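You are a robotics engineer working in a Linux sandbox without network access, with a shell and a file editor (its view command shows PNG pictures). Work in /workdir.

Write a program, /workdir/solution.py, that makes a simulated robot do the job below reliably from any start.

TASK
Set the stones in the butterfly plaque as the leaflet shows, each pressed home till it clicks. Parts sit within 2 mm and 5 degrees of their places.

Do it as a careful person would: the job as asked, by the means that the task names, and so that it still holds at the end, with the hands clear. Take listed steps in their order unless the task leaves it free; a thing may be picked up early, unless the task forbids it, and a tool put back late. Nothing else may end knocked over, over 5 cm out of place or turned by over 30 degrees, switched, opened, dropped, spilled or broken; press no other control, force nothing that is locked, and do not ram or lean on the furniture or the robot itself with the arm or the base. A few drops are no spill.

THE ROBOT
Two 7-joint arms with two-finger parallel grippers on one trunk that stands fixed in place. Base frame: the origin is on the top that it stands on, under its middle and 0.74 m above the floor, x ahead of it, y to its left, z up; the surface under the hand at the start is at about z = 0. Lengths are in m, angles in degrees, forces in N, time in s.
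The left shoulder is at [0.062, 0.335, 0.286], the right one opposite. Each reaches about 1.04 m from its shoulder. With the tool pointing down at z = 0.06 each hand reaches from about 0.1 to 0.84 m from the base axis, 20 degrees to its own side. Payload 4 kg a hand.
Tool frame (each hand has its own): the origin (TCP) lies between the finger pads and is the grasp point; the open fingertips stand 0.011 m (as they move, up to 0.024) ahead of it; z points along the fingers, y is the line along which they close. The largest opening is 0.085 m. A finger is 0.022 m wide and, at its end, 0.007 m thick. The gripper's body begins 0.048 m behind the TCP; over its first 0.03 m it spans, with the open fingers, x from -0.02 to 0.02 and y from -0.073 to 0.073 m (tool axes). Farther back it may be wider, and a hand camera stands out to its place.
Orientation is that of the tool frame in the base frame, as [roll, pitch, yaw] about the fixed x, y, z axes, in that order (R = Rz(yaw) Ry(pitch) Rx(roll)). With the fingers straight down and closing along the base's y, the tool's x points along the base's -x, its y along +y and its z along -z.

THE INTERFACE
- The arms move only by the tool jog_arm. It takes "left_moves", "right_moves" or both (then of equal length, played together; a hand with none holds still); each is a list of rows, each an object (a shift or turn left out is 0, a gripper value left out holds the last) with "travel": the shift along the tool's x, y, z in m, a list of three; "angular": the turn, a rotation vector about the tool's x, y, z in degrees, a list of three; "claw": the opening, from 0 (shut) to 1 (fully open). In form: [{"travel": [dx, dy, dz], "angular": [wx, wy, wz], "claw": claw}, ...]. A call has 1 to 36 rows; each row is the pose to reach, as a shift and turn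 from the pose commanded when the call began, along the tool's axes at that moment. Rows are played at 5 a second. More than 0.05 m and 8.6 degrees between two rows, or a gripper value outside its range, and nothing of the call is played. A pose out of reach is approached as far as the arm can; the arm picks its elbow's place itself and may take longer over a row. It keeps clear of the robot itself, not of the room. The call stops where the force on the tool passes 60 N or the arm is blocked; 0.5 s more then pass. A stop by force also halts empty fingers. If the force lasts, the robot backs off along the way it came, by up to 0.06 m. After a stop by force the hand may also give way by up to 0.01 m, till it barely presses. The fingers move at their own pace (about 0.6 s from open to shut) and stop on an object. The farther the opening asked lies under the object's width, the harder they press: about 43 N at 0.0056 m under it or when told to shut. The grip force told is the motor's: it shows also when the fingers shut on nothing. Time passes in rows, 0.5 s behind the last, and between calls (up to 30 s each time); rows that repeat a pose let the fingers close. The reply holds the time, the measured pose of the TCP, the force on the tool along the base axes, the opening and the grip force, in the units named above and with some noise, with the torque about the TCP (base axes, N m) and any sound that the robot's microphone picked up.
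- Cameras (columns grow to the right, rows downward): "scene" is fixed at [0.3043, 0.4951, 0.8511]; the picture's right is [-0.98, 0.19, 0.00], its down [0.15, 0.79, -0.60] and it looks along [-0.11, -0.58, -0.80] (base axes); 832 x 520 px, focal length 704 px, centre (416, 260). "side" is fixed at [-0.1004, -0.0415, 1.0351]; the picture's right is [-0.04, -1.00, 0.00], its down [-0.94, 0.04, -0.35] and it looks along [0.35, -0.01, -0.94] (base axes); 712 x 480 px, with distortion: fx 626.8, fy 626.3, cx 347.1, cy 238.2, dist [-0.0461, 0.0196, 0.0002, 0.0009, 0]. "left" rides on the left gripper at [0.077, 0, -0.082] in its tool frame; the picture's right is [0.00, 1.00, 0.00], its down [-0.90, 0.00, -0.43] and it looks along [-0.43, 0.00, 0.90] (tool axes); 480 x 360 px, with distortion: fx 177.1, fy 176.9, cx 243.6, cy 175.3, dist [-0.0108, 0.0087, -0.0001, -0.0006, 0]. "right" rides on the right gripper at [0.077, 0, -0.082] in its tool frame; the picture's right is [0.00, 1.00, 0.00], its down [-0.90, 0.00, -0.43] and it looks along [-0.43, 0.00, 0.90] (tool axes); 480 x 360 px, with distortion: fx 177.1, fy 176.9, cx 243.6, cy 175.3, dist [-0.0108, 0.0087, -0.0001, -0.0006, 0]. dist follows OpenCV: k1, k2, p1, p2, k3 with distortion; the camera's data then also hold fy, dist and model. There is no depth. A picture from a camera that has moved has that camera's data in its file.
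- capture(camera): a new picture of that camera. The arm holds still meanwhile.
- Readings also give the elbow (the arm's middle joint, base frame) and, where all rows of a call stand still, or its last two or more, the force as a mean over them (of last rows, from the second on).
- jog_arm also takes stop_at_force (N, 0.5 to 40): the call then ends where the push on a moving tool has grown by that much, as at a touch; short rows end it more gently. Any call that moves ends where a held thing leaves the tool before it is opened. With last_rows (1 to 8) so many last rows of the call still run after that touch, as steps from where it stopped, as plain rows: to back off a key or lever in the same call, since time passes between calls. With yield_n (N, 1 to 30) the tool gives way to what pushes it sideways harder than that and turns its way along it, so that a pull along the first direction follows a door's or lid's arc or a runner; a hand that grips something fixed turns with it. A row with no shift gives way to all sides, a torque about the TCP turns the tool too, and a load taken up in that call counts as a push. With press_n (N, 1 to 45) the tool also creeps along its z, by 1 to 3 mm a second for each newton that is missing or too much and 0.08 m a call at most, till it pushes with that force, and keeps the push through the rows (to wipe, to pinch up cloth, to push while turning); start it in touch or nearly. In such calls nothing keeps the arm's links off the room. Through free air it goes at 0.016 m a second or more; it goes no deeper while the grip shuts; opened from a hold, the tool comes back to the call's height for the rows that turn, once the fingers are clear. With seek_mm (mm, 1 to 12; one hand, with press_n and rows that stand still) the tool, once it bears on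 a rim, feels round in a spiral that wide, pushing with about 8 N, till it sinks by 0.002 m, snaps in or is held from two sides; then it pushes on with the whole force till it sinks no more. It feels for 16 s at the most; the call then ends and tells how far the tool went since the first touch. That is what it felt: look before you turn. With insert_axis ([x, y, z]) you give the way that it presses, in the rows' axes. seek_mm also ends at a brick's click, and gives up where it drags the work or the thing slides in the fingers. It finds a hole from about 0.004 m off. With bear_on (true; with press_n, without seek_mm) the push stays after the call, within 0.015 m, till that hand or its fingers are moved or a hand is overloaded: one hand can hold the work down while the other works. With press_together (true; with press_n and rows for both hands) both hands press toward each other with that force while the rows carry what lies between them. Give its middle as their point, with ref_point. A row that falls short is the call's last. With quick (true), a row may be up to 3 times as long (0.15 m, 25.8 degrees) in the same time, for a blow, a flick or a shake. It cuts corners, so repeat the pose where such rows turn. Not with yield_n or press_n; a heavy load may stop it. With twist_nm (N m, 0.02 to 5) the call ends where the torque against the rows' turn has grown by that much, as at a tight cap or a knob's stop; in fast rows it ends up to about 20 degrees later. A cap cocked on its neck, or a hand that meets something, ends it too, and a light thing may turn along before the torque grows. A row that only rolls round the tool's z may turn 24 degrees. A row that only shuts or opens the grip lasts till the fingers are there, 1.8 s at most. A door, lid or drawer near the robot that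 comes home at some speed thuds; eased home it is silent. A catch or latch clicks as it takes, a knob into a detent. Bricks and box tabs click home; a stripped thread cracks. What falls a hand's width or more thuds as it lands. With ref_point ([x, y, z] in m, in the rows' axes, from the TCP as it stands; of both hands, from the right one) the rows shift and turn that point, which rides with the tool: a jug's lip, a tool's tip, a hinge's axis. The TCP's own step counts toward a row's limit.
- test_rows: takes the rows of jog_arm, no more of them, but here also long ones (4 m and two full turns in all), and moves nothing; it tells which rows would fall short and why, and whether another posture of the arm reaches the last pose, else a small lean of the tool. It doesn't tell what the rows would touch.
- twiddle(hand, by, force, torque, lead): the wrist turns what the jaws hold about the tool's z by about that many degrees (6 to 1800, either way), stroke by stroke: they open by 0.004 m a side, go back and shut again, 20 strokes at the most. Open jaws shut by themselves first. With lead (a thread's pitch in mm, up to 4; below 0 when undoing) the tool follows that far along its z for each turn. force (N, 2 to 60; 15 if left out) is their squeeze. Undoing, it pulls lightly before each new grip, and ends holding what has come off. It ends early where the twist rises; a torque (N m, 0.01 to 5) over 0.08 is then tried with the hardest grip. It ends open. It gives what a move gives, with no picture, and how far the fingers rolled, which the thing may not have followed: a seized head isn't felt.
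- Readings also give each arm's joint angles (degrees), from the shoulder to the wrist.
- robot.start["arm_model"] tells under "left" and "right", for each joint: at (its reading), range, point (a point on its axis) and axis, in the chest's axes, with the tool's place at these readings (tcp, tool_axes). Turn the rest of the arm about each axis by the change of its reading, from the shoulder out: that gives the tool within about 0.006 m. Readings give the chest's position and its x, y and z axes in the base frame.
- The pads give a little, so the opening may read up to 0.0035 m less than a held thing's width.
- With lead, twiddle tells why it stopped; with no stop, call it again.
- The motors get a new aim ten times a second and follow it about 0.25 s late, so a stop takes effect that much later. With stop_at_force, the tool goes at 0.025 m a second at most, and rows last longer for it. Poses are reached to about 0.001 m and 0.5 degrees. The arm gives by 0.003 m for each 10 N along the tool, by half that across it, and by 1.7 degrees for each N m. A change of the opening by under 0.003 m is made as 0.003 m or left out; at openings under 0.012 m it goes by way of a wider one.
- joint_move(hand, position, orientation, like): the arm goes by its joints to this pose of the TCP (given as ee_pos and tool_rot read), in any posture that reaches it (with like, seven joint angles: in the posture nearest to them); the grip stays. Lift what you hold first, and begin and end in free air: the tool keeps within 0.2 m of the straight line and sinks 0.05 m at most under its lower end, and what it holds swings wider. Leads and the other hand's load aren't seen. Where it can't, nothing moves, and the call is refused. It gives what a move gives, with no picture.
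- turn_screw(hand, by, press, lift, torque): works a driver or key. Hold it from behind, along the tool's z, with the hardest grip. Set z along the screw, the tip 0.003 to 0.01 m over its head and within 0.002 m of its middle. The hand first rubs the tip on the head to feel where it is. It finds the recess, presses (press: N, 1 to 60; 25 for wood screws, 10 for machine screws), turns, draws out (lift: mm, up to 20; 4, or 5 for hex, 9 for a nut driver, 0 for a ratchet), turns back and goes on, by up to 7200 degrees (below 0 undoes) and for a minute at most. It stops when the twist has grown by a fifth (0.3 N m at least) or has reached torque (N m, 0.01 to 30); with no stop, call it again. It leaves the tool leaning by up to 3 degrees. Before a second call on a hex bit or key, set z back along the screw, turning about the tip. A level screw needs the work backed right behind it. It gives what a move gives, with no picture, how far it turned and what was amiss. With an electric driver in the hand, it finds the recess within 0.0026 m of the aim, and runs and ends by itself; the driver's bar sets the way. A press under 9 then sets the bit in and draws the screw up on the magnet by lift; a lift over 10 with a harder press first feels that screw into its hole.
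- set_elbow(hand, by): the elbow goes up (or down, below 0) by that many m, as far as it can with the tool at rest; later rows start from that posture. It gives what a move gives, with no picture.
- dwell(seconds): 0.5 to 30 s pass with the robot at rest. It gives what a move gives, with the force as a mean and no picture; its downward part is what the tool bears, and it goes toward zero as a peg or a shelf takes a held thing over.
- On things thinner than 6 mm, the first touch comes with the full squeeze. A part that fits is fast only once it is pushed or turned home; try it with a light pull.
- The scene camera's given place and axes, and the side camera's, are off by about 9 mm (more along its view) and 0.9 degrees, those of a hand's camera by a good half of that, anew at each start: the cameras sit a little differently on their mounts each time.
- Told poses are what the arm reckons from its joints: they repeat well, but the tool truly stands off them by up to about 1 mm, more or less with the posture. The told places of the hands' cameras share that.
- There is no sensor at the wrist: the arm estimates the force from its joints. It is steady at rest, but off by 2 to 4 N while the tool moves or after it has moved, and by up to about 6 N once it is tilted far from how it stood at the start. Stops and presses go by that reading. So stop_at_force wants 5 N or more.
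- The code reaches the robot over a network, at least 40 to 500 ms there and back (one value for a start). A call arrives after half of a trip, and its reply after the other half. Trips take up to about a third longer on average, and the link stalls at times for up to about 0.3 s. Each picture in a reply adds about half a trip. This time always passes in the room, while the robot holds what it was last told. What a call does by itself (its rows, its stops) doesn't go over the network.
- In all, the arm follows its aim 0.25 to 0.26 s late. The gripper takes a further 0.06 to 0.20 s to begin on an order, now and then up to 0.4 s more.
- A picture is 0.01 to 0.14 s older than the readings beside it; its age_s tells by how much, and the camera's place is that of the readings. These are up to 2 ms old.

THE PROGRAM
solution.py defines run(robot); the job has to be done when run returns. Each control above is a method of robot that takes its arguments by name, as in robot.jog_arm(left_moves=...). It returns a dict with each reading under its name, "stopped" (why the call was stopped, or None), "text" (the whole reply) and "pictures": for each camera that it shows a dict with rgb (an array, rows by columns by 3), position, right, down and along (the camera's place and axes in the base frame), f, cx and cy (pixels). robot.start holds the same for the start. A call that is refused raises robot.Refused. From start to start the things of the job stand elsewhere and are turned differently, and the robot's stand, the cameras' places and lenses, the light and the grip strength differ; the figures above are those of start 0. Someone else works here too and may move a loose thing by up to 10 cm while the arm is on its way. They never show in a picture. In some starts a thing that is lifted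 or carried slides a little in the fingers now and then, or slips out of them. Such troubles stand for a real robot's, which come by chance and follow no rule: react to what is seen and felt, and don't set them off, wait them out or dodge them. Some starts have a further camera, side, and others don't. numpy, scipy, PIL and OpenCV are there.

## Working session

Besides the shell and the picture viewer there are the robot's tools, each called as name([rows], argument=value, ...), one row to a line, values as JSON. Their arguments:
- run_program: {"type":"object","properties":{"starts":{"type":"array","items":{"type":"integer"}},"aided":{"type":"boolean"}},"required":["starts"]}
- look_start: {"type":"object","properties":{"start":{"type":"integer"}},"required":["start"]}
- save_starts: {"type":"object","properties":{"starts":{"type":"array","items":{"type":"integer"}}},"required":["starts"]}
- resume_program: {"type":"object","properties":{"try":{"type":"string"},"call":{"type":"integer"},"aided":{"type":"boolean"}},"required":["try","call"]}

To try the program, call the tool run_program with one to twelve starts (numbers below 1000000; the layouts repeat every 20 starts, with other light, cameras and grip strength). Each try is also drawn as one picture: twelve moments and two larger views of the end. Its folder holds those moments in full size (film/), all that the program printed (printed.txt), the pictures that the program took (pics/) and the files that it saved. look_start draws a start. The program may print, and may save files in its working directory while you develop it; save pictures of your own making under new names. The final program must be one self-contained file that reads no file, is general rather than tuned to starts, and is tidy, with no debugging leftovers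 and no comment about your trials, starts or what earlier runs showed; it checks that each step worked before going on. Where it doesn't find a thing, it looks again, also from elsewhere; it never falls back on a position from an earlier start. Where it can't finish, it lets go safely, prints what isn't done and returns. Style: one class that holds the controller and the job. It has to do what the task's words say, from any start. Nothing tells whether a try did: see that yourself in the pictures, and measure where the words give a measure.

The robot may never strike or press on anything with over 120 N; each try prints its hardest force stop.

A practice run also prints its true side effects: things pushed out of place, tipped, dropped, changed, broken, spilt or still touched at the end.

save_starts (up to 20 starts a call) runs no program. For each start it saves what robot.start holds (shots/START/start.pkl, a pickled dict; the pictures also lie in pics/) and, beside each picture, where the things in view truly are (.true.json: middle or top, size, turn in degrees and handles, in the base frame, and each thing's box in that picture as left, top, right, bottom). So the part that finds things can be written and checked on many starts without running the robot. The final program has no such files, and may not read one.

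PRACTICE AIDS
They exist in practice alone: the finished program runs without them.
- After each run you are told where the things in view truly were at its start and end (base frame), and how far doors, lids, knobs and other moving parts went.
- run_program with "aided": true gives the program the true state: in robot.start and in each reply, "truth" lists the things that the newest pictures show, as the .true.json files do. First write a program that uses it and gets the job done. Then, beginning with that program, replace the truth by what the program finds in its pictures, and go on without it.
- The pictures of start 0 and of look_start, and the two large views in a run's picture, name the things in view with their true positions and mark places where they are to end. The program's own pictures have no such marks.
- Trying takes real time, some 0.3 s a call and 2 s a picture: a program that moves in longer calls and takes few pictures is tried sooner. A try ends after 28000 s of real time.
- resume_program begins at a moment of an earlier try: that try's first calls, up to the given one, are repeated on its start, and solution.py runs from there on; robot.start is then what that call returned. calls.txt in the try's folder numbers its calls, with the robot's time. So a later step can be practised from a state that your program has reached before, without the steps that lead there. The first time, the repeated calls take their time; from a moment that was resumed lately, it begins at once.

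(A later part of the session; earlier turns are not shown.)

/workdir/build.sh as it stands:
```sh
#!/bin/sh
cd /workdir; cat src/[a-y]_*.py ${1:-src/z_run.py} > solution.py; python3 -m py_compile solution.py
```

```bash
cd /workdir && cat src/a_head.py src/b_geo.py src/g_job.py src/z_run.py
```

```text
"""Sets the eleven stones in the butterfly plaque, in the order of the leaflet.

The hand cameras are calibrated on the plaque's outline.  Each stone is measured
from several sides, stood upright if it lies otherwise, and pressed into its
setting till it clicks.  Lengths are in metres, poses are 4 x 4 matrices in the
base frame, and a stone's z axis points from its flat base to its dome.
"""
from itertools import product
from types import SimpleNamespace as Record

import cv2
import numpy as np
from scipy import ndimage
from scipy.spatial.transform import Rotation

MM = 0.001
X, Y, Z = np.eye(3)
HANDS = {"left": 1, "right": -1}

# The robot.
WIDEST = 0.085
PAD_HALF = 0.011
UPPER_ARM, FOREARM, WRIST_TO_TCP = 0.4208, 0.3143, 0.3095
CAMERA_MOUNT = np.array([0.0769, 0.0, -0.0818])
CAMERA_TILT = 25.46
HAND_BALLS = np.array(
    [[0, y, -0.074, 0.030] for y in (-0.024, 0, 0.024)]
    + [[0.085, 0, -0.097, 0.031], [0.055, 0, -0.105, 0.028], [-0.038, 0, -0.097, 0.028]]
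    + [[0.062, y, -0.148, 0.030] for y in (-0.028, 0, 0.028)]
    + [[0, 0, z, 0.052] for z in (-0.122, -0.16, -0.2, -0.24, -0.275)]
    + [[0, 0, -WRIST_TO_TCP, 0.068]])

# The work.  The plaque's x axis points to the butterfly's head.
BLOCK_HALF, BLOCK_TOP = np.array([0.095, 0.115]), 0.024
BOARD_HALF, BOARD_TOP = np.array([0.080, 0.0575]), 0.010
PLAQUE_HALF, PLAQUE_TOP, RIM_TOP = np.array([0.070, 0.096]), 0.026, 0.0305
PLAQUE_AHEAD = 0.00108
PLAQUE_OVALS = [(32.0, 50.2, 51.77, 28.98, 54.85), (32.0, -50.2, 51.77, 28.98, -54.85),
                (-32.41, 38.11, 45.83, 25.07, 137.81), (-32.41, -38.11, 45.83, 25.07, -137.81),
                (0.0, 0.0, 65.24, 14.75, 0.0)]
LEAFLET_HALF, LEAFLET_LEAN = 0.21, 19
STEPS = [("orange", 9, 0), ("orange", -37, 0), ("black", 49, 0), ("teal", 26, 42), ("teal", 26, -42),
         ("purple", -24, 36), ("purple", -24, -36), ("pink", 50, 76), ("pink", 50, -76),
         ("white", -54, 56), ("white", -54, -56)]
STONE_HEIGHT = 0.016
STONE_HALF = {kind: np.array(half) * MM for kind, half in dict(
    orange=(13, 9), black=(8, 8), teal=(13, 13), purple=(9, 9), pink=(8, 8), white=(8, 8)).items()}
SYMMETRY = dict(orange=180, purple=90)
OVAL_PLAY = 7
DOMED = 11.5, [(0.93, 13.3), (0.72, 14.8), (0.4, 15.7)]
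FACETED = 11.5, [(0.775, 13.75), (0.55, 16.0)]

# The handling.  A stone that is let go at a tilt costs by how much is then still to do with it.
FREE_FOOT, ENTERED, APPROACH, PEEK = 0.0055, 0.003, 0.035, 0.05
NUDGES = [(0, 0), (1.8, 0), (-1.8, 0), (0, 1.8), (0, -1.8), (0, 0), (3.4, 0), (-3.4, 0), (1.8, 1.8),
          (-1.8, -1.8), (1.8, -1.8), (-1.8, 1.8)]
HEADINGS, LEANS = np.arange(0, 360, 30), np.arange(-37.5, 61, 7.5)
TILT_COSTS = [(0, 0), (8, 0.1), (15, 0.3), (23, 0.8), (30, 2), (45, 6), (60, 5), (75, 3.4), (83, 3), (90, 3),
              (98, 3.5), (120, 7), (180, 6.5)]

# The pictures.  Tints are logarithms of red and of blue over green, and of the brightness, less the mat's.
GREY = np.array([0.21, 0.09])
STONE_HUES = dict(teal=(180, 0.28), purple=(62, 0.12), pink=(19, 0.15), orange=(-58, 0.36))
PATCH, GRAIN = 96, MM / 3
CALIBRATION_VIEWS = [(0, 0, [0.17]), (45, 0, [0.10, 0.13]), (-60, 0, [0.10, 0.13]), (-150, 0, [0.10, 0.13]),
                     (-90, -20, [0.12, 0.15]), (-90, 25, [0.09, 0.12])]


# ---------------------------------------------------------------- poses and solids

def length(vectors):
    return np.linalg.norm(vectors, axis=-1)


def unit(vectors):
    return vectors / (length(vectors)[..., None] + 1e-12)


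def turn(vectors):
    """Rotation matrices of rotation vectors given in radians."""
    vectors = np.asarray(vectors, float)
    angle = length(vectors)[..., None, None] / np.pi
    cross = np.cross(np.eye(3), vectors[..., None, :])
    return np.eye(3) + np.sinc(angle) * cross + 0.5 * np.sinc(angle / 2) ** 2 * (cross @ cross)


def about(axis, degrees):
    return turn(np.multiply.outer(np.radians(degrees), axis))


def turn_vector(rotations):
    return Rotation.from_matrix(rotations).as_rotvec()


def pose(place=(0, 0, 0), rotation=np.eye(3)):
    result = np.zeros(np.broadcast_shapes(np.shape(place)[:-1], np.shape(rotation)[:-2]) + (4, 4))
    result[..., :3, :3], result[..., :3, 3], result[..., 3, 3] = rotation, place, 1
    return result


def shifted(poses, shift):
    return pose(poses[..., :3, 3] + shift, poses[..., :3, :3])


def placed(poses, points):
    """Points given in the frames of the poses, in the base frame."""
    return points @ np.swapaxes(poses[..., :3, :3], -1, -2) + poses[..., None, :3, 3]


def between(start, goal, shares):
    """Poses on the straight way from start to goal."""
    swing = turn_vector(start[:3, :3].T @ goal[:3, :3])
    return pose(start[:3, 3] + np.outer(shares, goal[:3, 3] - start[:3, 3]),
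                start[:3, :3] @ turn(np.outer(shares, swing)))


def apart(start, goal):
    """The distance and the angle, in degrees, between two poses."""
    return (length(goal[:3, 3] - start[:3, 3]),
            np.degrees(length(turn_vector(start[:3, :3].T @ goal[:3, :3]))))


def downward(heading, lean=0):
    """The tool pointing down, its camera toward the heading and raised by the lean."""
    return about(Z, heading) @ np.diag([1.0, -1.0, -1.0]) @ about(Y, lean)


def solid(frame, half, rounding=0.0):
    """A box whose edges along z are rounded."""
    return Record(inverse=np.linalg.inv(frame), half=np.asarray(half, float), rounding=rounding)


def slab(frame, half, top):
    """A box that stands on the table under the frame."""
    return solid(pose([*frame[:2, 3], 0], frame[:3, :3]), [*half, top])


def distance_to(body, points):
    """Signed distances from the points to a solid."""
    beyond = np.abs(points @ body.inverse[:3, :3].T + body.inverse[:3, 3]) - body.half
    a, b, c = beyond[..., 0] + body.rounding, beyond[..., 1] + body.rounding, beyond[..., 2]
    side = np.hypot(a.clip(0), b.clip(0)) + np.maximum(a, b).clip(None, 0) - body.rounding
    return np.hypot(side.clip(0), c.clip(0)) + np.maximum(side, c).clip(None, 0)


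def stone_solid(stone):
    half = STONE_HALF[stone.kind]
    return solid(stone.pose, [*half, STONE_HEIGHT / 2], 0 if stone.kind == "purple" else half[1])


# ---------------------------------------------------------------- the arms

def arm_model(start, hand):
    model = start["arm_model"][hand]
    chest = pose(start["chest position"], np.array(start["chest axes"]).T)
    tool = pose(model["tcp"], Rotation.from_matrix(np.array(model["tool_axes"]).T).as_matrix())
    return Record(side=HANDS[hand], at=np.radians(model["at"]), limits=np.radians(model["range"]).T,
                  points=placed(chest, np.array(model["point"])), tool=chest @ tool,
                  axes=unit(np.array(model["axis"]) @ chest[:3, :3].T))


def forward(arm, joints):
    """Tool poses, joint points and joint axes for rows of joint angles."""
    turns = turn((joints - arm.at)[..., None] * arm.axes)
    links = pose(arm.points - (turns @ arm.points[..., None])[..., 0], turns)
    for i in range(1, 7):
        links[:, i] = links[:, i - 1] @ links[:, i]
    points = (links[..., :3, :3] @ arm.points[..., None])[..., 0] + links[..., :3, 3]
    return links[:, 6] @ arm.tool, points, (links[..., :3, :3] @ arm.axes[..., None])[..., 0]


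def follow(arm, joints, goals, rounds=3):
    """The least joint motion toward the goals, as the arm makes it, and where it got there."""
    for _ in range(rounds):
        tool, points, axes = forward(arm, joints)
        error = np.c_[goals[:, :3, 3] - tool[:, :3, 3],
                      turn_vector(goals[:, :3, :3] @ np.swapaxes(tool[:, :3, :3], 1, 2))]
        rates = np.concatenate([np.cross(axes, tool[:, None, :3, 3] - points), axes], axis=2)
        gram = np.swapaxes(rates, 1, 2) @ rates + 1e-5 * np.eye(6)
        joints = joints + (rates @ np.linalg.solve(gram, error[..., None]))[..., 0]
    return joints, length(error) < 0.002


def in_range(arm, joints, margin):
    low, high = arm.limits
    return np.all((joints > low + np.radians(margin)) & (joints < high - np.radians(margin)), axis=-1)


def is_handy(arm, joints):
    """Whether the arm can move every way from there: off its limits and with a bent wrist."""
    return in_range(arm, joints, 6) & (np.abs(joints[..., 5]) > np.radians(18))


def postures(arm, goals, swivels=(0, -40, 40)):
    """Elbow-up joint angles that reach the goals, with the index of the goal for each."""
    index = np.repeat(np.arange(len(goals)), 2 * len(swivels))
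    swivel, flip = np.tile(np.array(list(product(np.radians(swivels), (1, -1)))), (len(goals), 1)).T
    goals = goals[index]
    x, y, z = (goals[:, :3, 3] - WRIST_TO_TCP * goals[:, :3, 2] - arm.points[1]).T
    bend = np.arccos(np.clip((x * x + y * y + z * z - UPPER_ARM ** 2 - FOREARM ** 2)
                             / (2 * UPPER_ARM * FOREARM), -1, 1))
    out, aside = FOREARM * np.sin(bend) * [np.cos(swivel), np.sin(swivel)]
    ahead = np.sqrt((x * x + y * y - aside ** 2).clip(0))
    joints = np.zeros((len(goals), 7))
    joints[:, 0] = np.arctan2(aside, ahead) - np.arctan2(arm.side * y, x)
    joints[:, 1] = np.arctan2(ahead, z) - np.arctan2(out, UPPER_ARM + FOREARM * np.cos(bend))
    joints[:, 2], joints[:, 3] = swivel, bend
    wrist = np.swapaxes(forward(arm, joints)[0][:, :3, :3], 1, 2) @ goals[:, :3, :3]
    joints[:, 4] = arm.side * np.arctan2(-flip * wrist[:, 1, 2], -flip * wrist[:, 0, 2])
    joints[:, 5] = flip * np.arccos(wrist[:, 2, 2].clip(-1, 1))
    joints[:, 6] = arm.side * np.arctan2(-flip * wrist[:, 2, 1], flip * wrist[:, 2, 0])
    keep = in_range(arm, joints, 6) & (np.abs(joints[:, [0, 4]]).max(axis=1) < np.radians(140))
    if not keep.any():
        return joints[keep], index[keep]
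    joints, reached = follow(arm, joints[keep], goals[keep])
    reached &= is_handy(arm, joints)
    return joints[reached], index[keep][reached]


def slide(arm, joints, goal):
    """The joint angles along a straight jog to the goal, or None if the arm can't follow it."""
    start = forward(arm, joints[None])[0][0]
    distance, angle = apart(start, goal)
    path = [joints]
    for step in between(start, goal, np.linspace(0, 1, 2 + int(max(distance / 0.015, angle / 4))))[1:]:
        after, reached = follow(arm, path[-1][None], step[None])
        smooth = np.abs(after - path[-1]).max() < 0.2 and abs(after[0, 5]) > np.radians(12)
        if not (reached[0] and smooth and in_range(arm, after[0], 3)):
            return None
        path.append(after[0])


def joint_path(first, last):
    return np.linspace(first, last, 2 + int(np.abs(last - first).max() / 0.03))


def roomy(room, margin):
    """Where a path keeps the margin or, having begun with less, doesn't lose what it has."""
    return room >= np.minimum(margin, np.maximum.accumulate(room) - 0.002)


def tip_reach(opening):
    """How far the fingertips stand ahead of the TCP."""
    return np.sqrt(0.0575 ** 2 - (opening / 2 - 0.0057) ** 2) - 0.033


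def hand_balls(opening):
    """Balls (x, y, z, radius) that cover the hand, in the tool frame."""
    pad = [(x, y, -z, 0) for x, y, z in product(np.linspace(-11, 11, 5), (0, 7.5), (0, 8, 16))]
    links = [(x, 7, -27, 8) for x in (-6, 6)] + [(x, 12, -42, 12) for x in (-5, 5)] + [(0, 15, -59, 21)]
    finger = np.array(pad + links) * MM + [0, opening / 2, tip_reach(opening), 0]
    finger = np.vstack([finger, [0, 0.040 + opening / 4, -0.066, 0.020]])
    return np.vstack([finger, finger * [1, -1, 1, 1], HAND_BALLS])


def hand_room(tools, opening, bodies, loaded=False):
    """The hand's least distance from the bodies, for each tool pose."""
    balls = np.vstack([hand_balls(opening)] + [[0, 0, 0.022, 0.018]] * loaded)
    centres, room = placed(tools, balls[:, :3]), np.full(len(tools), 0.05)
    for body in bodies:
        distance = distance_to(body, tools[:, :3, 3])
        for part, reach in ((balls[:, 3] < 0.015, 0.085), (balls[:, 3] >= 0.015, 0.42)):
            near = distance < reach
            gaps = distance_to(body, centres[near][:, part]) - balls[part, 3]
            room[near] = np.minimum(room[near], gaps.min(axis=1))
    return room


def link_balls(points):
    """Balls that cover the upper arm and the forearm, for rows of joint points."""
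    shoulder, elbow, wrist = points[:, 1, None], points[:, 3, None], points[:, 5, None]
    share = np.linspace(0, 1, 6)[:, None]
    return (np.concatenate([elbow + 0.45 * share[::-1] * (shoulder - elbow),
                            elbow + 0.85 * share * (wrist - elbow)], axis=1), np.full(12, 0.068))

    # ------------------------------------------------------------ the job

    def turn_over(self, stone):
        """Moves a stone to a free spot and turns it toward upright; tells whether it could be taken."""
        grips, widths, costs = turning_grips(stone)
        way = next(self.ways_to_pick(stone, grips, widths, costs + releases(stone.kind, grips, widths)[2]), None)
        if way is not None:
            self.pick(stone, way)
            self.put_down()
        return way is not None

    def set_stone(self, stone):
        """Sets an upright stone as the next step asks; tells whether there was a way to try it."""
        ways = list(filter(None, map(self.way_to_seat, self.ways_to_pick(stone, *upright_grips(stone)))))
        if not ways:
            return False
        way = min(ways, key=lambda way: way.cost)
        self.pick(stone, way.picking)
        if not self.insert(way):
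            self.mishaps += 1
            self.put_down()
            stone.expected = 180
            return True
        if not self.clicked:
            self.press_on_top()
        self.loose = [other for other in self.loose if other is not stone]
        self.done, self.mishaps = self.done + 1, 0
        self.let_go()
        if not self.clicked:
            self.done -= 1
            raise RuntimeError("the %s stone has come out again" % stone.kind)
        return True

    def advance(self):
        """Does one thing toward the next step: sets its stone, turns it over, or clears the way to it."""
        kind = STEPS[self.done][0]
        stones = [stone for stone in self.loose if stone.kind == kind]
        if kind not in STONE_HUES and not stones:
            stones = [stone for stone in self.loose if stone.kind not in STONE_HUES and not stone.measured]
        if not stones:
            raise RuntimeError("no %s stone is in sight" % kind)
        stones.sort(key=lambda stone: stone.pose[2, 3] < BLOCK_TOP)
        stone = stones[self.mishaps // 2 % len(stones)]
        self.measure(stone)
        ready = tilt_of(stone.pose) < 10 and not stone.doubtful
        if stone.kind != kind or ready and self.set_stone(stone) or self.turn_over(stone):
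            return
        for other in self.loose:
            if other is not stone and length(other.pose[:3, 3] - stone.pose[:3, 3]) < 0.05:
                self.measure(other)
                if self.turn_over(other):
                    return
        raise RuntimeError("the fingers can't get at the %s stone" % kind)

    def recover(self):
        """After a mishap: frees the hand, putting down what it still holds."""
        self.ordered[self.hand] = self.told(self.hand)
        if self.is_holding():
            if self.tool()[2, 3] < 0.1:
                self.move(raised(self.tool(), 0.025))
            self.put_down()
        elif self.opening() < WIDEST - 0.005:
            self.let_go()

    def prepare(self):
        """Clears the view, finds the plaque and calibrates the hand cameras on it."""
        if self.block is None:
            self.make_room()
            self.overview()
        self.overview()
        for hand in sorted(HANDS, key=lambda hand: hand != self.hand):
            if not self.mount[hand].any():
                self.calibrate(hand)

    def work(self):
        """Takes the steps in their order, starting afresh with a look round after every mishap."""
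        surveyed, tries, step = False, 0, 0
        while self.done < len(STEPS) and tries < 16:
            try:
                self.recover()
                if not all(mount.any() for mount in self.mount.values()):
                    self.prepare()
                if not surveyed:
                    self.survey(wide=self.mishaps > 0)
                    surveyed = True
                self.advance()
            except self.troubles as trouble:
                print("Step %d: %s" % (self.done + 1, trouble))
                surveyed, self.mishaps = False, self.mishaps + 1
            tries, step = (tries + 1) * (step == self.done), self.done
        self.finish()

    def finish(self):
        """Leaves the hands empty and clear, and tells what isn't done."""
        for action in (self.recover, self.park):
            try:
                action()
            except self.troubles as trouble:
                print("While clearing the hands:", trouble)
        left = [kind for kind, _, _ in STEPS[self.done:]]
        print("Not set: " + ", ".join(left) if left else "All the stones are set.")


def run(robot):
    Jeweller(robot).work()
```

```bash
cd /workdir && cat src/f_hold.py; cat dev/watch.py
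```

```text
    # ------------------------------------------------------------ picking up and putting down

    def can_descend(self, hand, joints, tool, opening, bodies):
        """Whether the hand can go straight down to the pose from the posture above it."""
        path = slide(self.arms[hand], joints, tool)
        return (path is not None and self.arm_room(hand, path).min() > 0.008
                and hand_room(raised(tool, np.linspace(0, APPROACH, 10)), opening, bodies).min() > 0.0014)

    def ways_to_pick(self, stone, grips, widths, costs):
        """Yields the clear ways of taking the stone with one of the grips, the cheapest first."""
        bodies, tools, gaps = self.obstacles(but=stone), stone.pose @ grips, (0.008, 0.005, 0.002)
        costs = costs[..., None] + [0, 0.5, 6] + self.chance((len(grips), 1, 1))
        for width, (i, gap) in product(np.unique(widths.round(3)), enumerate(gaps)):
            part = (widths.round(3) == width)[:, None] & np.isfinite(costs[..., i])
            closing = pose((tip_reach(width) - tip_reach(width + gap)) * Z)
            room = hand_room(tools[part] @ closing, width + gap, bodies)
            costs[part, i] += np.where(room > 0.0015, ((0.004 - room).clip(0) / 0.003) ** 2, np.inf)
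        turns = np.flatnonzero(np.isfinite(costs.min(axis=(1, 2))))
        offsets, choices = np.divmod(costs.reshape(len(grips), -1)[turns].argmin(axis=1), len(gaps))
        above = raised(tools[turns, offsets], APPROACH)
        cost = costs[turns, offsets, choices] + np.where(hand_room(above, PEEK, bodies) > 0.004, 0, np.inf)
        ways = []
        for hand in HANDS:
            joints, effort = self.reachable(hand, above)
            ways += [Record(hand=hand, joints=joints[i], grip=grips[turns[i], offsets[i]], width=widths[turns[i]],
                            opening=widths[turns[i]] + gaps[choices[i]], cost=cost[i] + 0.25 * effort[i])
                     for i in np.flatnonzero(np.isfinite(cost + effort))]
        for way in sorted(ways, key=lambda way: way.cost):
            if self.can_descend(way.hand, way.joints, stone.pose @ way.grip, way.opening, bodies):
                yield way

    def descend(self, goal):
        """Goes down to the goal, stopping at a touch; returns by how much the hand fell short."""
        self.jog(goal, stride=0.004, stop_at_force=8)
        return length(self.tool()[:3, 3] - goal[:3, 3])

    def is_holding(self):
        return self.held is not None and self.opening() > 0.012

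    def check_hold(self):
        if abs(self.opening() - self.held.width + 0.0003) > 0.002:
            raise RuntimeError("the %s stone is not square between the fingers" % self.held.kind)

    def pick(self, stone, way):
        """Takes the stone, after a last look from above it."""
        self.use(way.hand)
        self.set_opening(PEEK)
        self.travel(raised(stone.pose @ way.grip, APPROACH), way.joints)
        stone.pose, score = locate(stone, self.look(), level_grid([0.003] * 2, GRAIN).reshape(-1, 3))
        if score < 0.05 and self.mishaps < 4:
            raise RuntimeError("the %s stone has gone from under the hand" % stone.kind)
        self.move(raised(stone.pose @ way.grip, APPROACH - 0.008), way.opening)
        if self.descend(stone.pose @ way.grip) > 0.0025:
            raise RuntimeError("a finger met something on the way to the %s stone" % stone.kind)
        self.set_opening(0)
        if self.opening() < 0.012 or self.opening() > way.width + 0.003:
            raise RuntimeError("the fingers did not close on the %s stone" % stone.kind)
        stone.grip, stone.width = way.grip.copy(), way.width
        miss = np.linalg.inv(stone.pose @ way.grip) @ self.tool()
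        stone.grip[:3, 3] += way.grip[:3, :3] @ (miss[:3, 3] * [1, 0, 1])
        self.held = stone
        self.move(raised(self.aim(), APPROACH))

    def free_spots(self, stone):
        """Places on the mat or on a board's felt with room all round, the best first, and what speaks against each."""
        spots = level_grid((0.14, 0.34), 0.02).reshape(-1, 3) + self.block[:3, 3] * [1, 1, 0]
        spots[:, 2] = level_under(spots, self.floors())
        spots = spots[spots[:, 2] < BLOCK_TOP]
        cost = length(spots - stone.pose[:3, 3]) + 0.4 * (stone.kind == np.where(spots[:, 2] > 0, "white", "black"))
        tall = [body for body in self.furniture()[1:] if body.half[2] > 0.05]
        for bodies, height, least, wanted in (
                ([solid(board, [*BOARD_HALF, 1]) for board in self.boards], 0, 0.018, 0.03),
                ([solid(self.block, [*BLOCK_HALF, 1])], 0, 0.03, 0.07),
                (self.stones(), 0.008, 0.022, 0.05), (tall, 0.06, 0.05, 0.16)):
            distance = np.min([np.abs(distance_to(body, spots + height * Z)) for body in bodies] + [cost + 1], axis=0)
            cost += np.where(distance > least, 2 * ((wanted - distance) / (wanted - least)).clip(0) ** 2, np.inf)
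        cost += self.chance(len(spots))
        best = np.argsort(cost)[:np.isfinite(cost).sum()]
        return spots[best], cost[best]

    def retaking_costs(self, kind, rotation, spots):
        """What it will take to pick up a stone let go at the spots, so rotated and then turned to each of HEADINGS."""
        tools = pose(spots[:, None] + (0.031 + APPROACH) * Z, downward(HEADINGS)).reshape(-1, 4, 4)
        effort = np.min([self.reachable(hand, tools)[1] for hand in HANDS], axis=0)
        effort += 400 * (0.025 - hand_room(tools, PEEK, self.furniture())).clip(0)
        effort = effort.clip(0, 15).reshape(len(spots), -1)
        x, y, _ = rotation[:, 2 if tilt_of(rotation) > 45 else 0]
        angles = np.arange(0, 360, 360 if tilt_of(rotation) > 45 else SYMMETRY.get(kind, 30))
        steps = np.round((np.degrees(np.arctan2(y, x)) + angles) / 30).astype(int)
        return np.min([np.roll(effort, -step, axis=1) for step in steps], axis=0)

    def resting_place(self, stone):
        """Where to let go of the held stone, as nearly upright as the grip allows: pose, posture above it, ground."""
        lean, height, _ = (part[0, 0] for part in releases(stone.kind, stone.grip[None, None], [stone.width]))
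        rotations = downward(HEADINGS, lean) @ stone.grip[:3, :3].T
        turned = pose(rotations @ stone.grip[:3, 3] * [1, 1, 0] + height * Z, downward(HEADINGS, lean))
        opening, bodies = stone.width + 0.01, self.obstacles()
        all_spots, all_costs = self.free_spots(stone)
        for first in range(0, len(all_spots), 40):
            spots, cost = all_spots[first:first + 40], all_costs[first:first + 40]
            tools = shifted(turned, spots[:, None]).reshape(-1, 4, 4)
            joints, effort = self.reachable(self.hand, raised(tools, APPROACH))
            cost = (cost[:, None] + 0.3 * self.retaking_costs(stone.kind, rotations[0], spots)).ravel()
            cost += np.where(hand_room(tools, opening, bodies) > 0.0014, 0.25 * effort, np.inf)
            for i in np.argsort(cost)[:np.isfinite(cost).sum()]:
                if self.can_descend(self.hand, joints[i], tools[i], opening, bodies):
                    return tools[i], joints[i], spots[i // len(HEADINGS), 2]
        raise RuntimeError("no free spot for the %s stone" % stone.kind)

    def put_down(self):
        stone = self.held
        tool, joints, ground = self.resting_place(stone)
        self.travel(raised(tool, APPROACH), joints)
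        if self.descend(tool) > 0.012:
            raise RuntimeError("something lies where the %s stone was to go" % stone.kind)
        stone.pose = self.tool() @ np.linalg.inv(stone.grip)
        stone.pose[2, 3] = ground + 0.009
        stone.expected = None if stone.doubtful else 90 * (tilt_of(stone.pose) > 45)
        self.let_go()

    def loosen(self):
        """Opens the fingers a little, and makes sure that they have let go."""
        before = self.opening()
        for _ in range(3):
            self.set_opening(before + 0.009)
            if self.opening() > min(before + 0.002, 0.03):
                break
        self.held = None

    def let_go(self):
        """Loosens the fingers, draws the hand up out of the way, and opens them wide."""
        self.loosen()
        if self.tool()[2, 3] < 0.1:
            self.move(raised(self.aim(), APPROACH))
        if hand_room(self.tool()[None], WIDEST, self.obstacles())[0] < 0.004:
            self.park()
        self.set_opening(WIDEST)

    # ------------------------------------------------------------ setting a stone

    def way_to_seat(self, way):
        """How best to turn the next stone, picked that way, in its setting; None if no way is clear."""
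        seat = self.seat(self.done)
        turns = pose(rotation=about(Z, np.arange(0, 360, SYMMETRY.get(seat.kind, 15))))
        tools, bodies = seat.pose @ turns @ way.grip, self.furniture() + self.stones()
        joints, effort = self.reachable(way.hand, raised(tools, APPROACH), way.joints)
        outward = length((placed(tools, CAMERA_MOUNT[None])[:, 0] - self.plaque[:3, 3])[:, :2])
        cost = (0.25 * effort + 0.2 * np.abs(joints - way.joints).max(axis=1) + 8 * outward + self.chance(len(tools))
                + ((0.006 - hand_room(tools, way.width + 0.009, self.stones())).clip(0) / 0.003) ** 2)
        for i in np.argsort(cost)[:np.isfinite(cost).sum()]:
            if self.can_descend(way.hand, joints[i], tools[i], way.width + 0.009, bodies):
                return Record(picking=way, turn=turns[i], joints=joints[i], cost=way.cost + cost[i])
        return None

    def take_aim(self):
        """Finds the plaque anew, in a picture from just over the setting."""
        view = self.look()
        self.held.pose = self.tool() @ np.linalg.inv(self.held.grip)
        fit = fit_outline([view], brightness, plaque_outline, self.plaque, (6, 4, 3, 2),
                          self.stones() + [stone_solid(self.held)], heave=MM)
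        if fit.share < 0.4 or fit.count < 25:
            raise RuntimeError("the plaque is not where it was")
        self.place_plaque(fit.frame)

    def touch(self, home):
        """Lowers the tool toward the pose till it touches, and tells how far above the pose that is."""
        self.move(shifted(home, 0.008 * Z))
        self.send(shifted(home, np.outer(np.arange(7, -4, -1) * MM, Z)), stop_at_force=6)
        return self.tool()[2, 3] - home[2, 3]

    def rock(self):
        """Turns an oval to and fro under a light push, so that the rim sets it straight between the pads."""
        stone = shifted(self.tool() @ np.linalg.inv(self.held.grip), -0.002 * Z)
        angles = OVAL_PLAY * np.array([0, 1, 1, 1, 0, -1, -1, -1] * 3 + [0, 0, 0])
        self.send(stone @ pose(rotation=about(Z, angles)) @ self.held.grip)

    def press(self):
        """Pushes down harder and harder till the stone clicks, then eases off; tells how far the tool sank."""
        rest, height = self.force()[2], self.tool()[2, 3]
        for _ in range(14):
            if self.clicked or self.force()[2] - rest > 47 or not self.send(shifted(self.aim(), -0.0025 * Z)[None]):
                break
        self.jog(shifted(self.tool(), -0.0012 * Z))
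        return height - self.tool()[2, 3]

    def insert(self, way):
        """Feels the held stone into its setting and presses it; tells whether it went in."""
        self.clicked = False
        self.travel(raised(self.seat(self.done).pose @ way.turn @ self.held.grip, APPROACH), way.joints)
        self.move(raised(self.aim(), 0.013 - APPROACH))
        self.check_hold()
        self.take_aim()
        home, heights, pushes = self.seat(self.done).pose @ way.turn @ self.held.grip, [], 0
        for x, y in NUDGES:
            self.check_hold()
            self.touch(home @ pose([x * MM, y * MM, 0]))
            if self.held.kind == "orange" and not self.clicked:
                self.rock()
            heights.append(self.tool()[2, 3] - home[2, 3])
            if self.clicked or self.is_holding() and heights[-1] < max(ENTERED, max(heights) - 0.002):
                pushes += 1
                if self.press() > 0.0014 or self.clicked:
                    return True
            self.move(shifted(self.tool(), 0.007 * Z))
            if pushes == 3:
                break
        self.move(raised(home, APPROACH))
        return False

    def press_on_top(self):
        """Presses a stone home with the shut fingertips, after it has slid up between the pads."""
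        seat = self.seat(self.done)
        self.held.pose = seat.pose
        self.loosen()
        self.move(raised(self.aim(), 0.025))
        self.set_opening(0)
        if self.touch(pose(seat.pose[:3, 3] + (STONE_HEIGHT / 2 + tip_reach(0)) * Z, self.aim()[:3, :3])) < ENTERED:
            self.press()
        if not self.clicked:
            raise RuntimeError("the %s stone lies on its setting and does not click" % seat.kind)

import pickle, time, traceback
np.set_printoptions(suppress=True,linewidth=200,precision=1)
class Spy:
    def __init__(s,r,d): s.r,s.d,s.start,s.Refused,s.n=r,d,r.start,r.Refused,0
    def __getattr__(s,name):
        def f(**k):
            s.n+=1; rep=getattr(s.r,name)(**k); T=rep.get('truth') or []
            if isinstance(T,dict): T=T.get('things',T)
            if name=='capture': s.d.seen=T
            t=rep.get('text','')
            if rep.get('stopped') and 'stop_at_force' not in k: s.d.say('STOP',name,rep['stopped'])
            if 'short' in t: s.d.say('SHORT',t[max(0,t.index('short')-60):][:100].replace('\n',' '))
            if 'heard' in t: s.d.say('  ',t[t.index('heard'):].split('\n')[0][:80])
            return rep
        return f
def ang(R): return np.degrees(np.arctan2(R[1,0],R[0,0]))
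class Dev(Jeweller):
    def __init__(s,robot):
        s.f=open('log.txt','w'); s.seen=[]; s.log=[]; s.tag=None; s.t0=time.time()
        super().__init__(Spy(robot,s))
    def say(s,*a): print('%4d %6.1f'%(s.robot.n,s.reply['clock']),*a,file=s.f,flush=True)
    def true(s,st):
        T=[t for t in s.seen if t['name'].endswith(' stone')]
        return min(T,key=lambda t:length(st.pose[:3,3]-t['centre'])) if T else None
    def vs(s,st):
        t=s.true(st)
        if t is None: return ''
        return 'TRUE %s err %s tilt %s'%(t['name'][:3],(st.pose[:3,3]-t['centre'])*1e3,t.get('tilt'))+(' dyaw %.1f'%((ang(st.pose)-t['yaw']+45)%90-45) if st.kind in SYMMETRY and t.get('tilt',0)<5 else '')
    def look(s):
        v=super().look(); d=dict(vars(v)); d.pop('free'); d.pop('tint'); d['rgb']=cv2.imencode('.png',d['rgb'])[1].tobytes()
        s.log.append(dict(tag=(s.tag,s.done,s.robot.n),view=d,tool=s.tool(),opening=s.opening(),truth=s.seen,white=s.white[s.hand],boards=list(s.boards),plaque=s.plaque,held=s.held and dict(vars(s.held))))
        return v
    def calibrate(s,h):
        s.tag='cal'; super().calibrate(h); s.say('cal',h,s.mount[h]*1e3,'plaque',s.plaque[:2,3]*1e3,'%.1f'%ang(s.plaque),'leaflet',None if s.leaflet is None else s.leaflet[:2,3]*1e3)
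    def survey(s,wide):
        s.tag='survey'; super().survey(wide); s.say('survey',wide,len(s.boards),'boards',' '.join('%s(%d,%d)%.1f'%(u.kind[:2],*u.pose[:2,3]*1e3,u.credit) for u in s.loose))
    def measure(s,st):
        s.tag='measure'; n=len(s.log); global FIT; FIT=None
        try: super().measure(st)
        finally: s.say('measure',st.kind,'pics %d-%d'%(n,len(s.log)-1),s.hand,st.pose[:3,3]*1e3,'tilt %.0f'%tilt_of(st.pose),FIT and 'score %.2f lead %.2f'%(FIT.score,FIT.lead)+(' tw %.1f'%FIT.twist if hasattr(FIT,'twist') else ''),s.vs(st))
    def pick(s,st,way):
        s.tag='pick'; T=st.pose@way.grip; c=np.linalg.inv(way.grip)[:3,3]; p=st.pose[:3,3].copy()
        s.say('pick',way.hand,'head %.0f lean %.0f slope %.0f alpha %.0f w %.1f gap %.0f u %.1f v %.1f cost %.2f'%(ang(T),np.degrees(np.arcsin(T[2,0])),np.degrees(np.arcsin(T[2,1])),np.degrees(np.arctan2(way.grip[2,0],-way.grip[2,2])),way.width*1e3,(way.opening-way.width)*1e3,-c[0]*1e3,(tip_reach(way.width)-c[2])*1e3,way.cost))
        try: super().pick(st,way)
        finally: s.say('  located',(st.pose[:3,3]-p)*1e3,'score %.2f'%LOC,s.vs(st),'opening %.1f'%(s.opening()*1e3))
    def descend(s,g):
        r=super().descend(g); s.say('  descend',(s.tool()[:3,3]-g[:3,3])*1e3,s.force(),s.reply['stopped'] and 'stopped'); return r
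    def let_go(s):
        T=s.tool(); st=s.held
        if st: s.say('  let go at',T[:3,3]*1e3,'lean %.0f tilt %.0f opening %.1f'%(np.degrees(np.arcsin(T[2,0])),tilt_of(T@np.linalg.inv(st.grip)),s.opening()*1e3))
        super().let_go()
        if 0 and st and s.done and not any(st is o for o in s.loose):
            s.tag='set'; v=s.look(); q=Record(kind=st.kind,pose=T@np.linalg.inv(st.grip)); p,sc=_loc(q,v,level_grid([.003]*2,GRAIN).reshape(-1,3)); k=s.seat(s.done-1); s.say('  SET pic',len(s.log)-1,'score %.2f'%sc,(p[:3,3]-k.pose[:3,3])*1e3,s.vs(k))
    def take_aim(s):
        s.tag='aim'; p=s.seat(s.done).pose[:3,3]; g=np.linalg.inv(s.held.grip)[:3,3]
        try: super().take_aim()
        finally: s.say('  aim pic',len(s.log)-1,'head %.0f'%ang(s.tool()),'seat moved',(s.seat(s.done).pose[:3,3]-p)*1e3,'share %.2f n %d'%(OUT.share,OUT.count),s.vs(s.held))
    def rock(s):
        z=s.tool()[2,3]; super().rock(); s.say('  rock %.1f'%((s.tool()[2,3]-z)*1e3),s.force(),s.clicked)
    def press_on_top(s):
        s.say('  ON TOP'); super().press_on_top()
    def touch(s,h):
        r=super().touch(h); s.say('  touch %.1f'%(r*1e3),((s.tool()[:3,3]-h[:3,3])@h[:3,:3])[:2]*1e3,s.force()); return r
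    def press(s):
        o=[]; snd=s.send; z=s.tool()[2,3]
        def send(*a,**k):
            r=snd(*a,**k); o.append('%.0f/%.1f'%(s.force()[2],(s.tool()[2,3]-z)*1e3)); return r
        s.send=send
        try: r=super().press()
        finally: del s.send
        s.say('  press',s.clicked,'sank %.1f'%(r*1e3),*o[-4:],s.force()); return r
_fit,_loc,_out,_print=fit_stone,locate,fit_outline,print
LOC=0
def fit_stone(*a,**k):
    global FIT; FIT=_fit(*a,**k); return FIT
_tw=oval_twist
def oval_twist(*a):
    r=_tw(*a); FIT.twist=r; return r
def locate(*a,**k):
    global LOC; r=_loc(*a,**k); LOC=r[1]; return r
def fit_outline(*a,**k):
    global OUT; OUT=_out(*a,**k); return OUT
def run(robot):
    global print
    d=(globals().get('Stress') or Dev)(robot)
    def print(*a,**k):
        if 'file' in k: return _print(*a,**k)
        d.say('!!',*a); _print(*a)
    try: d.work()
    finally:
        d.say('end real %.0f'%(time.time()-d.t0)); pickle.dump(d.log,open('log.pkl','wb'))
```

```bash
cd /workdir && ./build.sh && awk 'length>120' solution.py | wc -l; grep -n "#" solution.py | grep -v -- "-----" ; grep -n "print\|open(\|pickle\|truth" solution.py
```

```text
0
20:# The robot.
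33:# The work.  The plaque's x axis points to the butterfly's head.
53:# The handling.  A stone that is let go at a tilt costs by how much is then still to do with it.
61:# The pictures.  Tints are logarithms of red and of blue over green, and of the brightness, less the mat's.
1216:                print("Trying another way:", trouble)
1686:                print("Step %d: %s" % (self.done + 1, trouble))
1697:                print("While clearing the hands:", trouble)
1699:        print("Not set: " + ", ".join(left) if left else "All the stones are set.")
```

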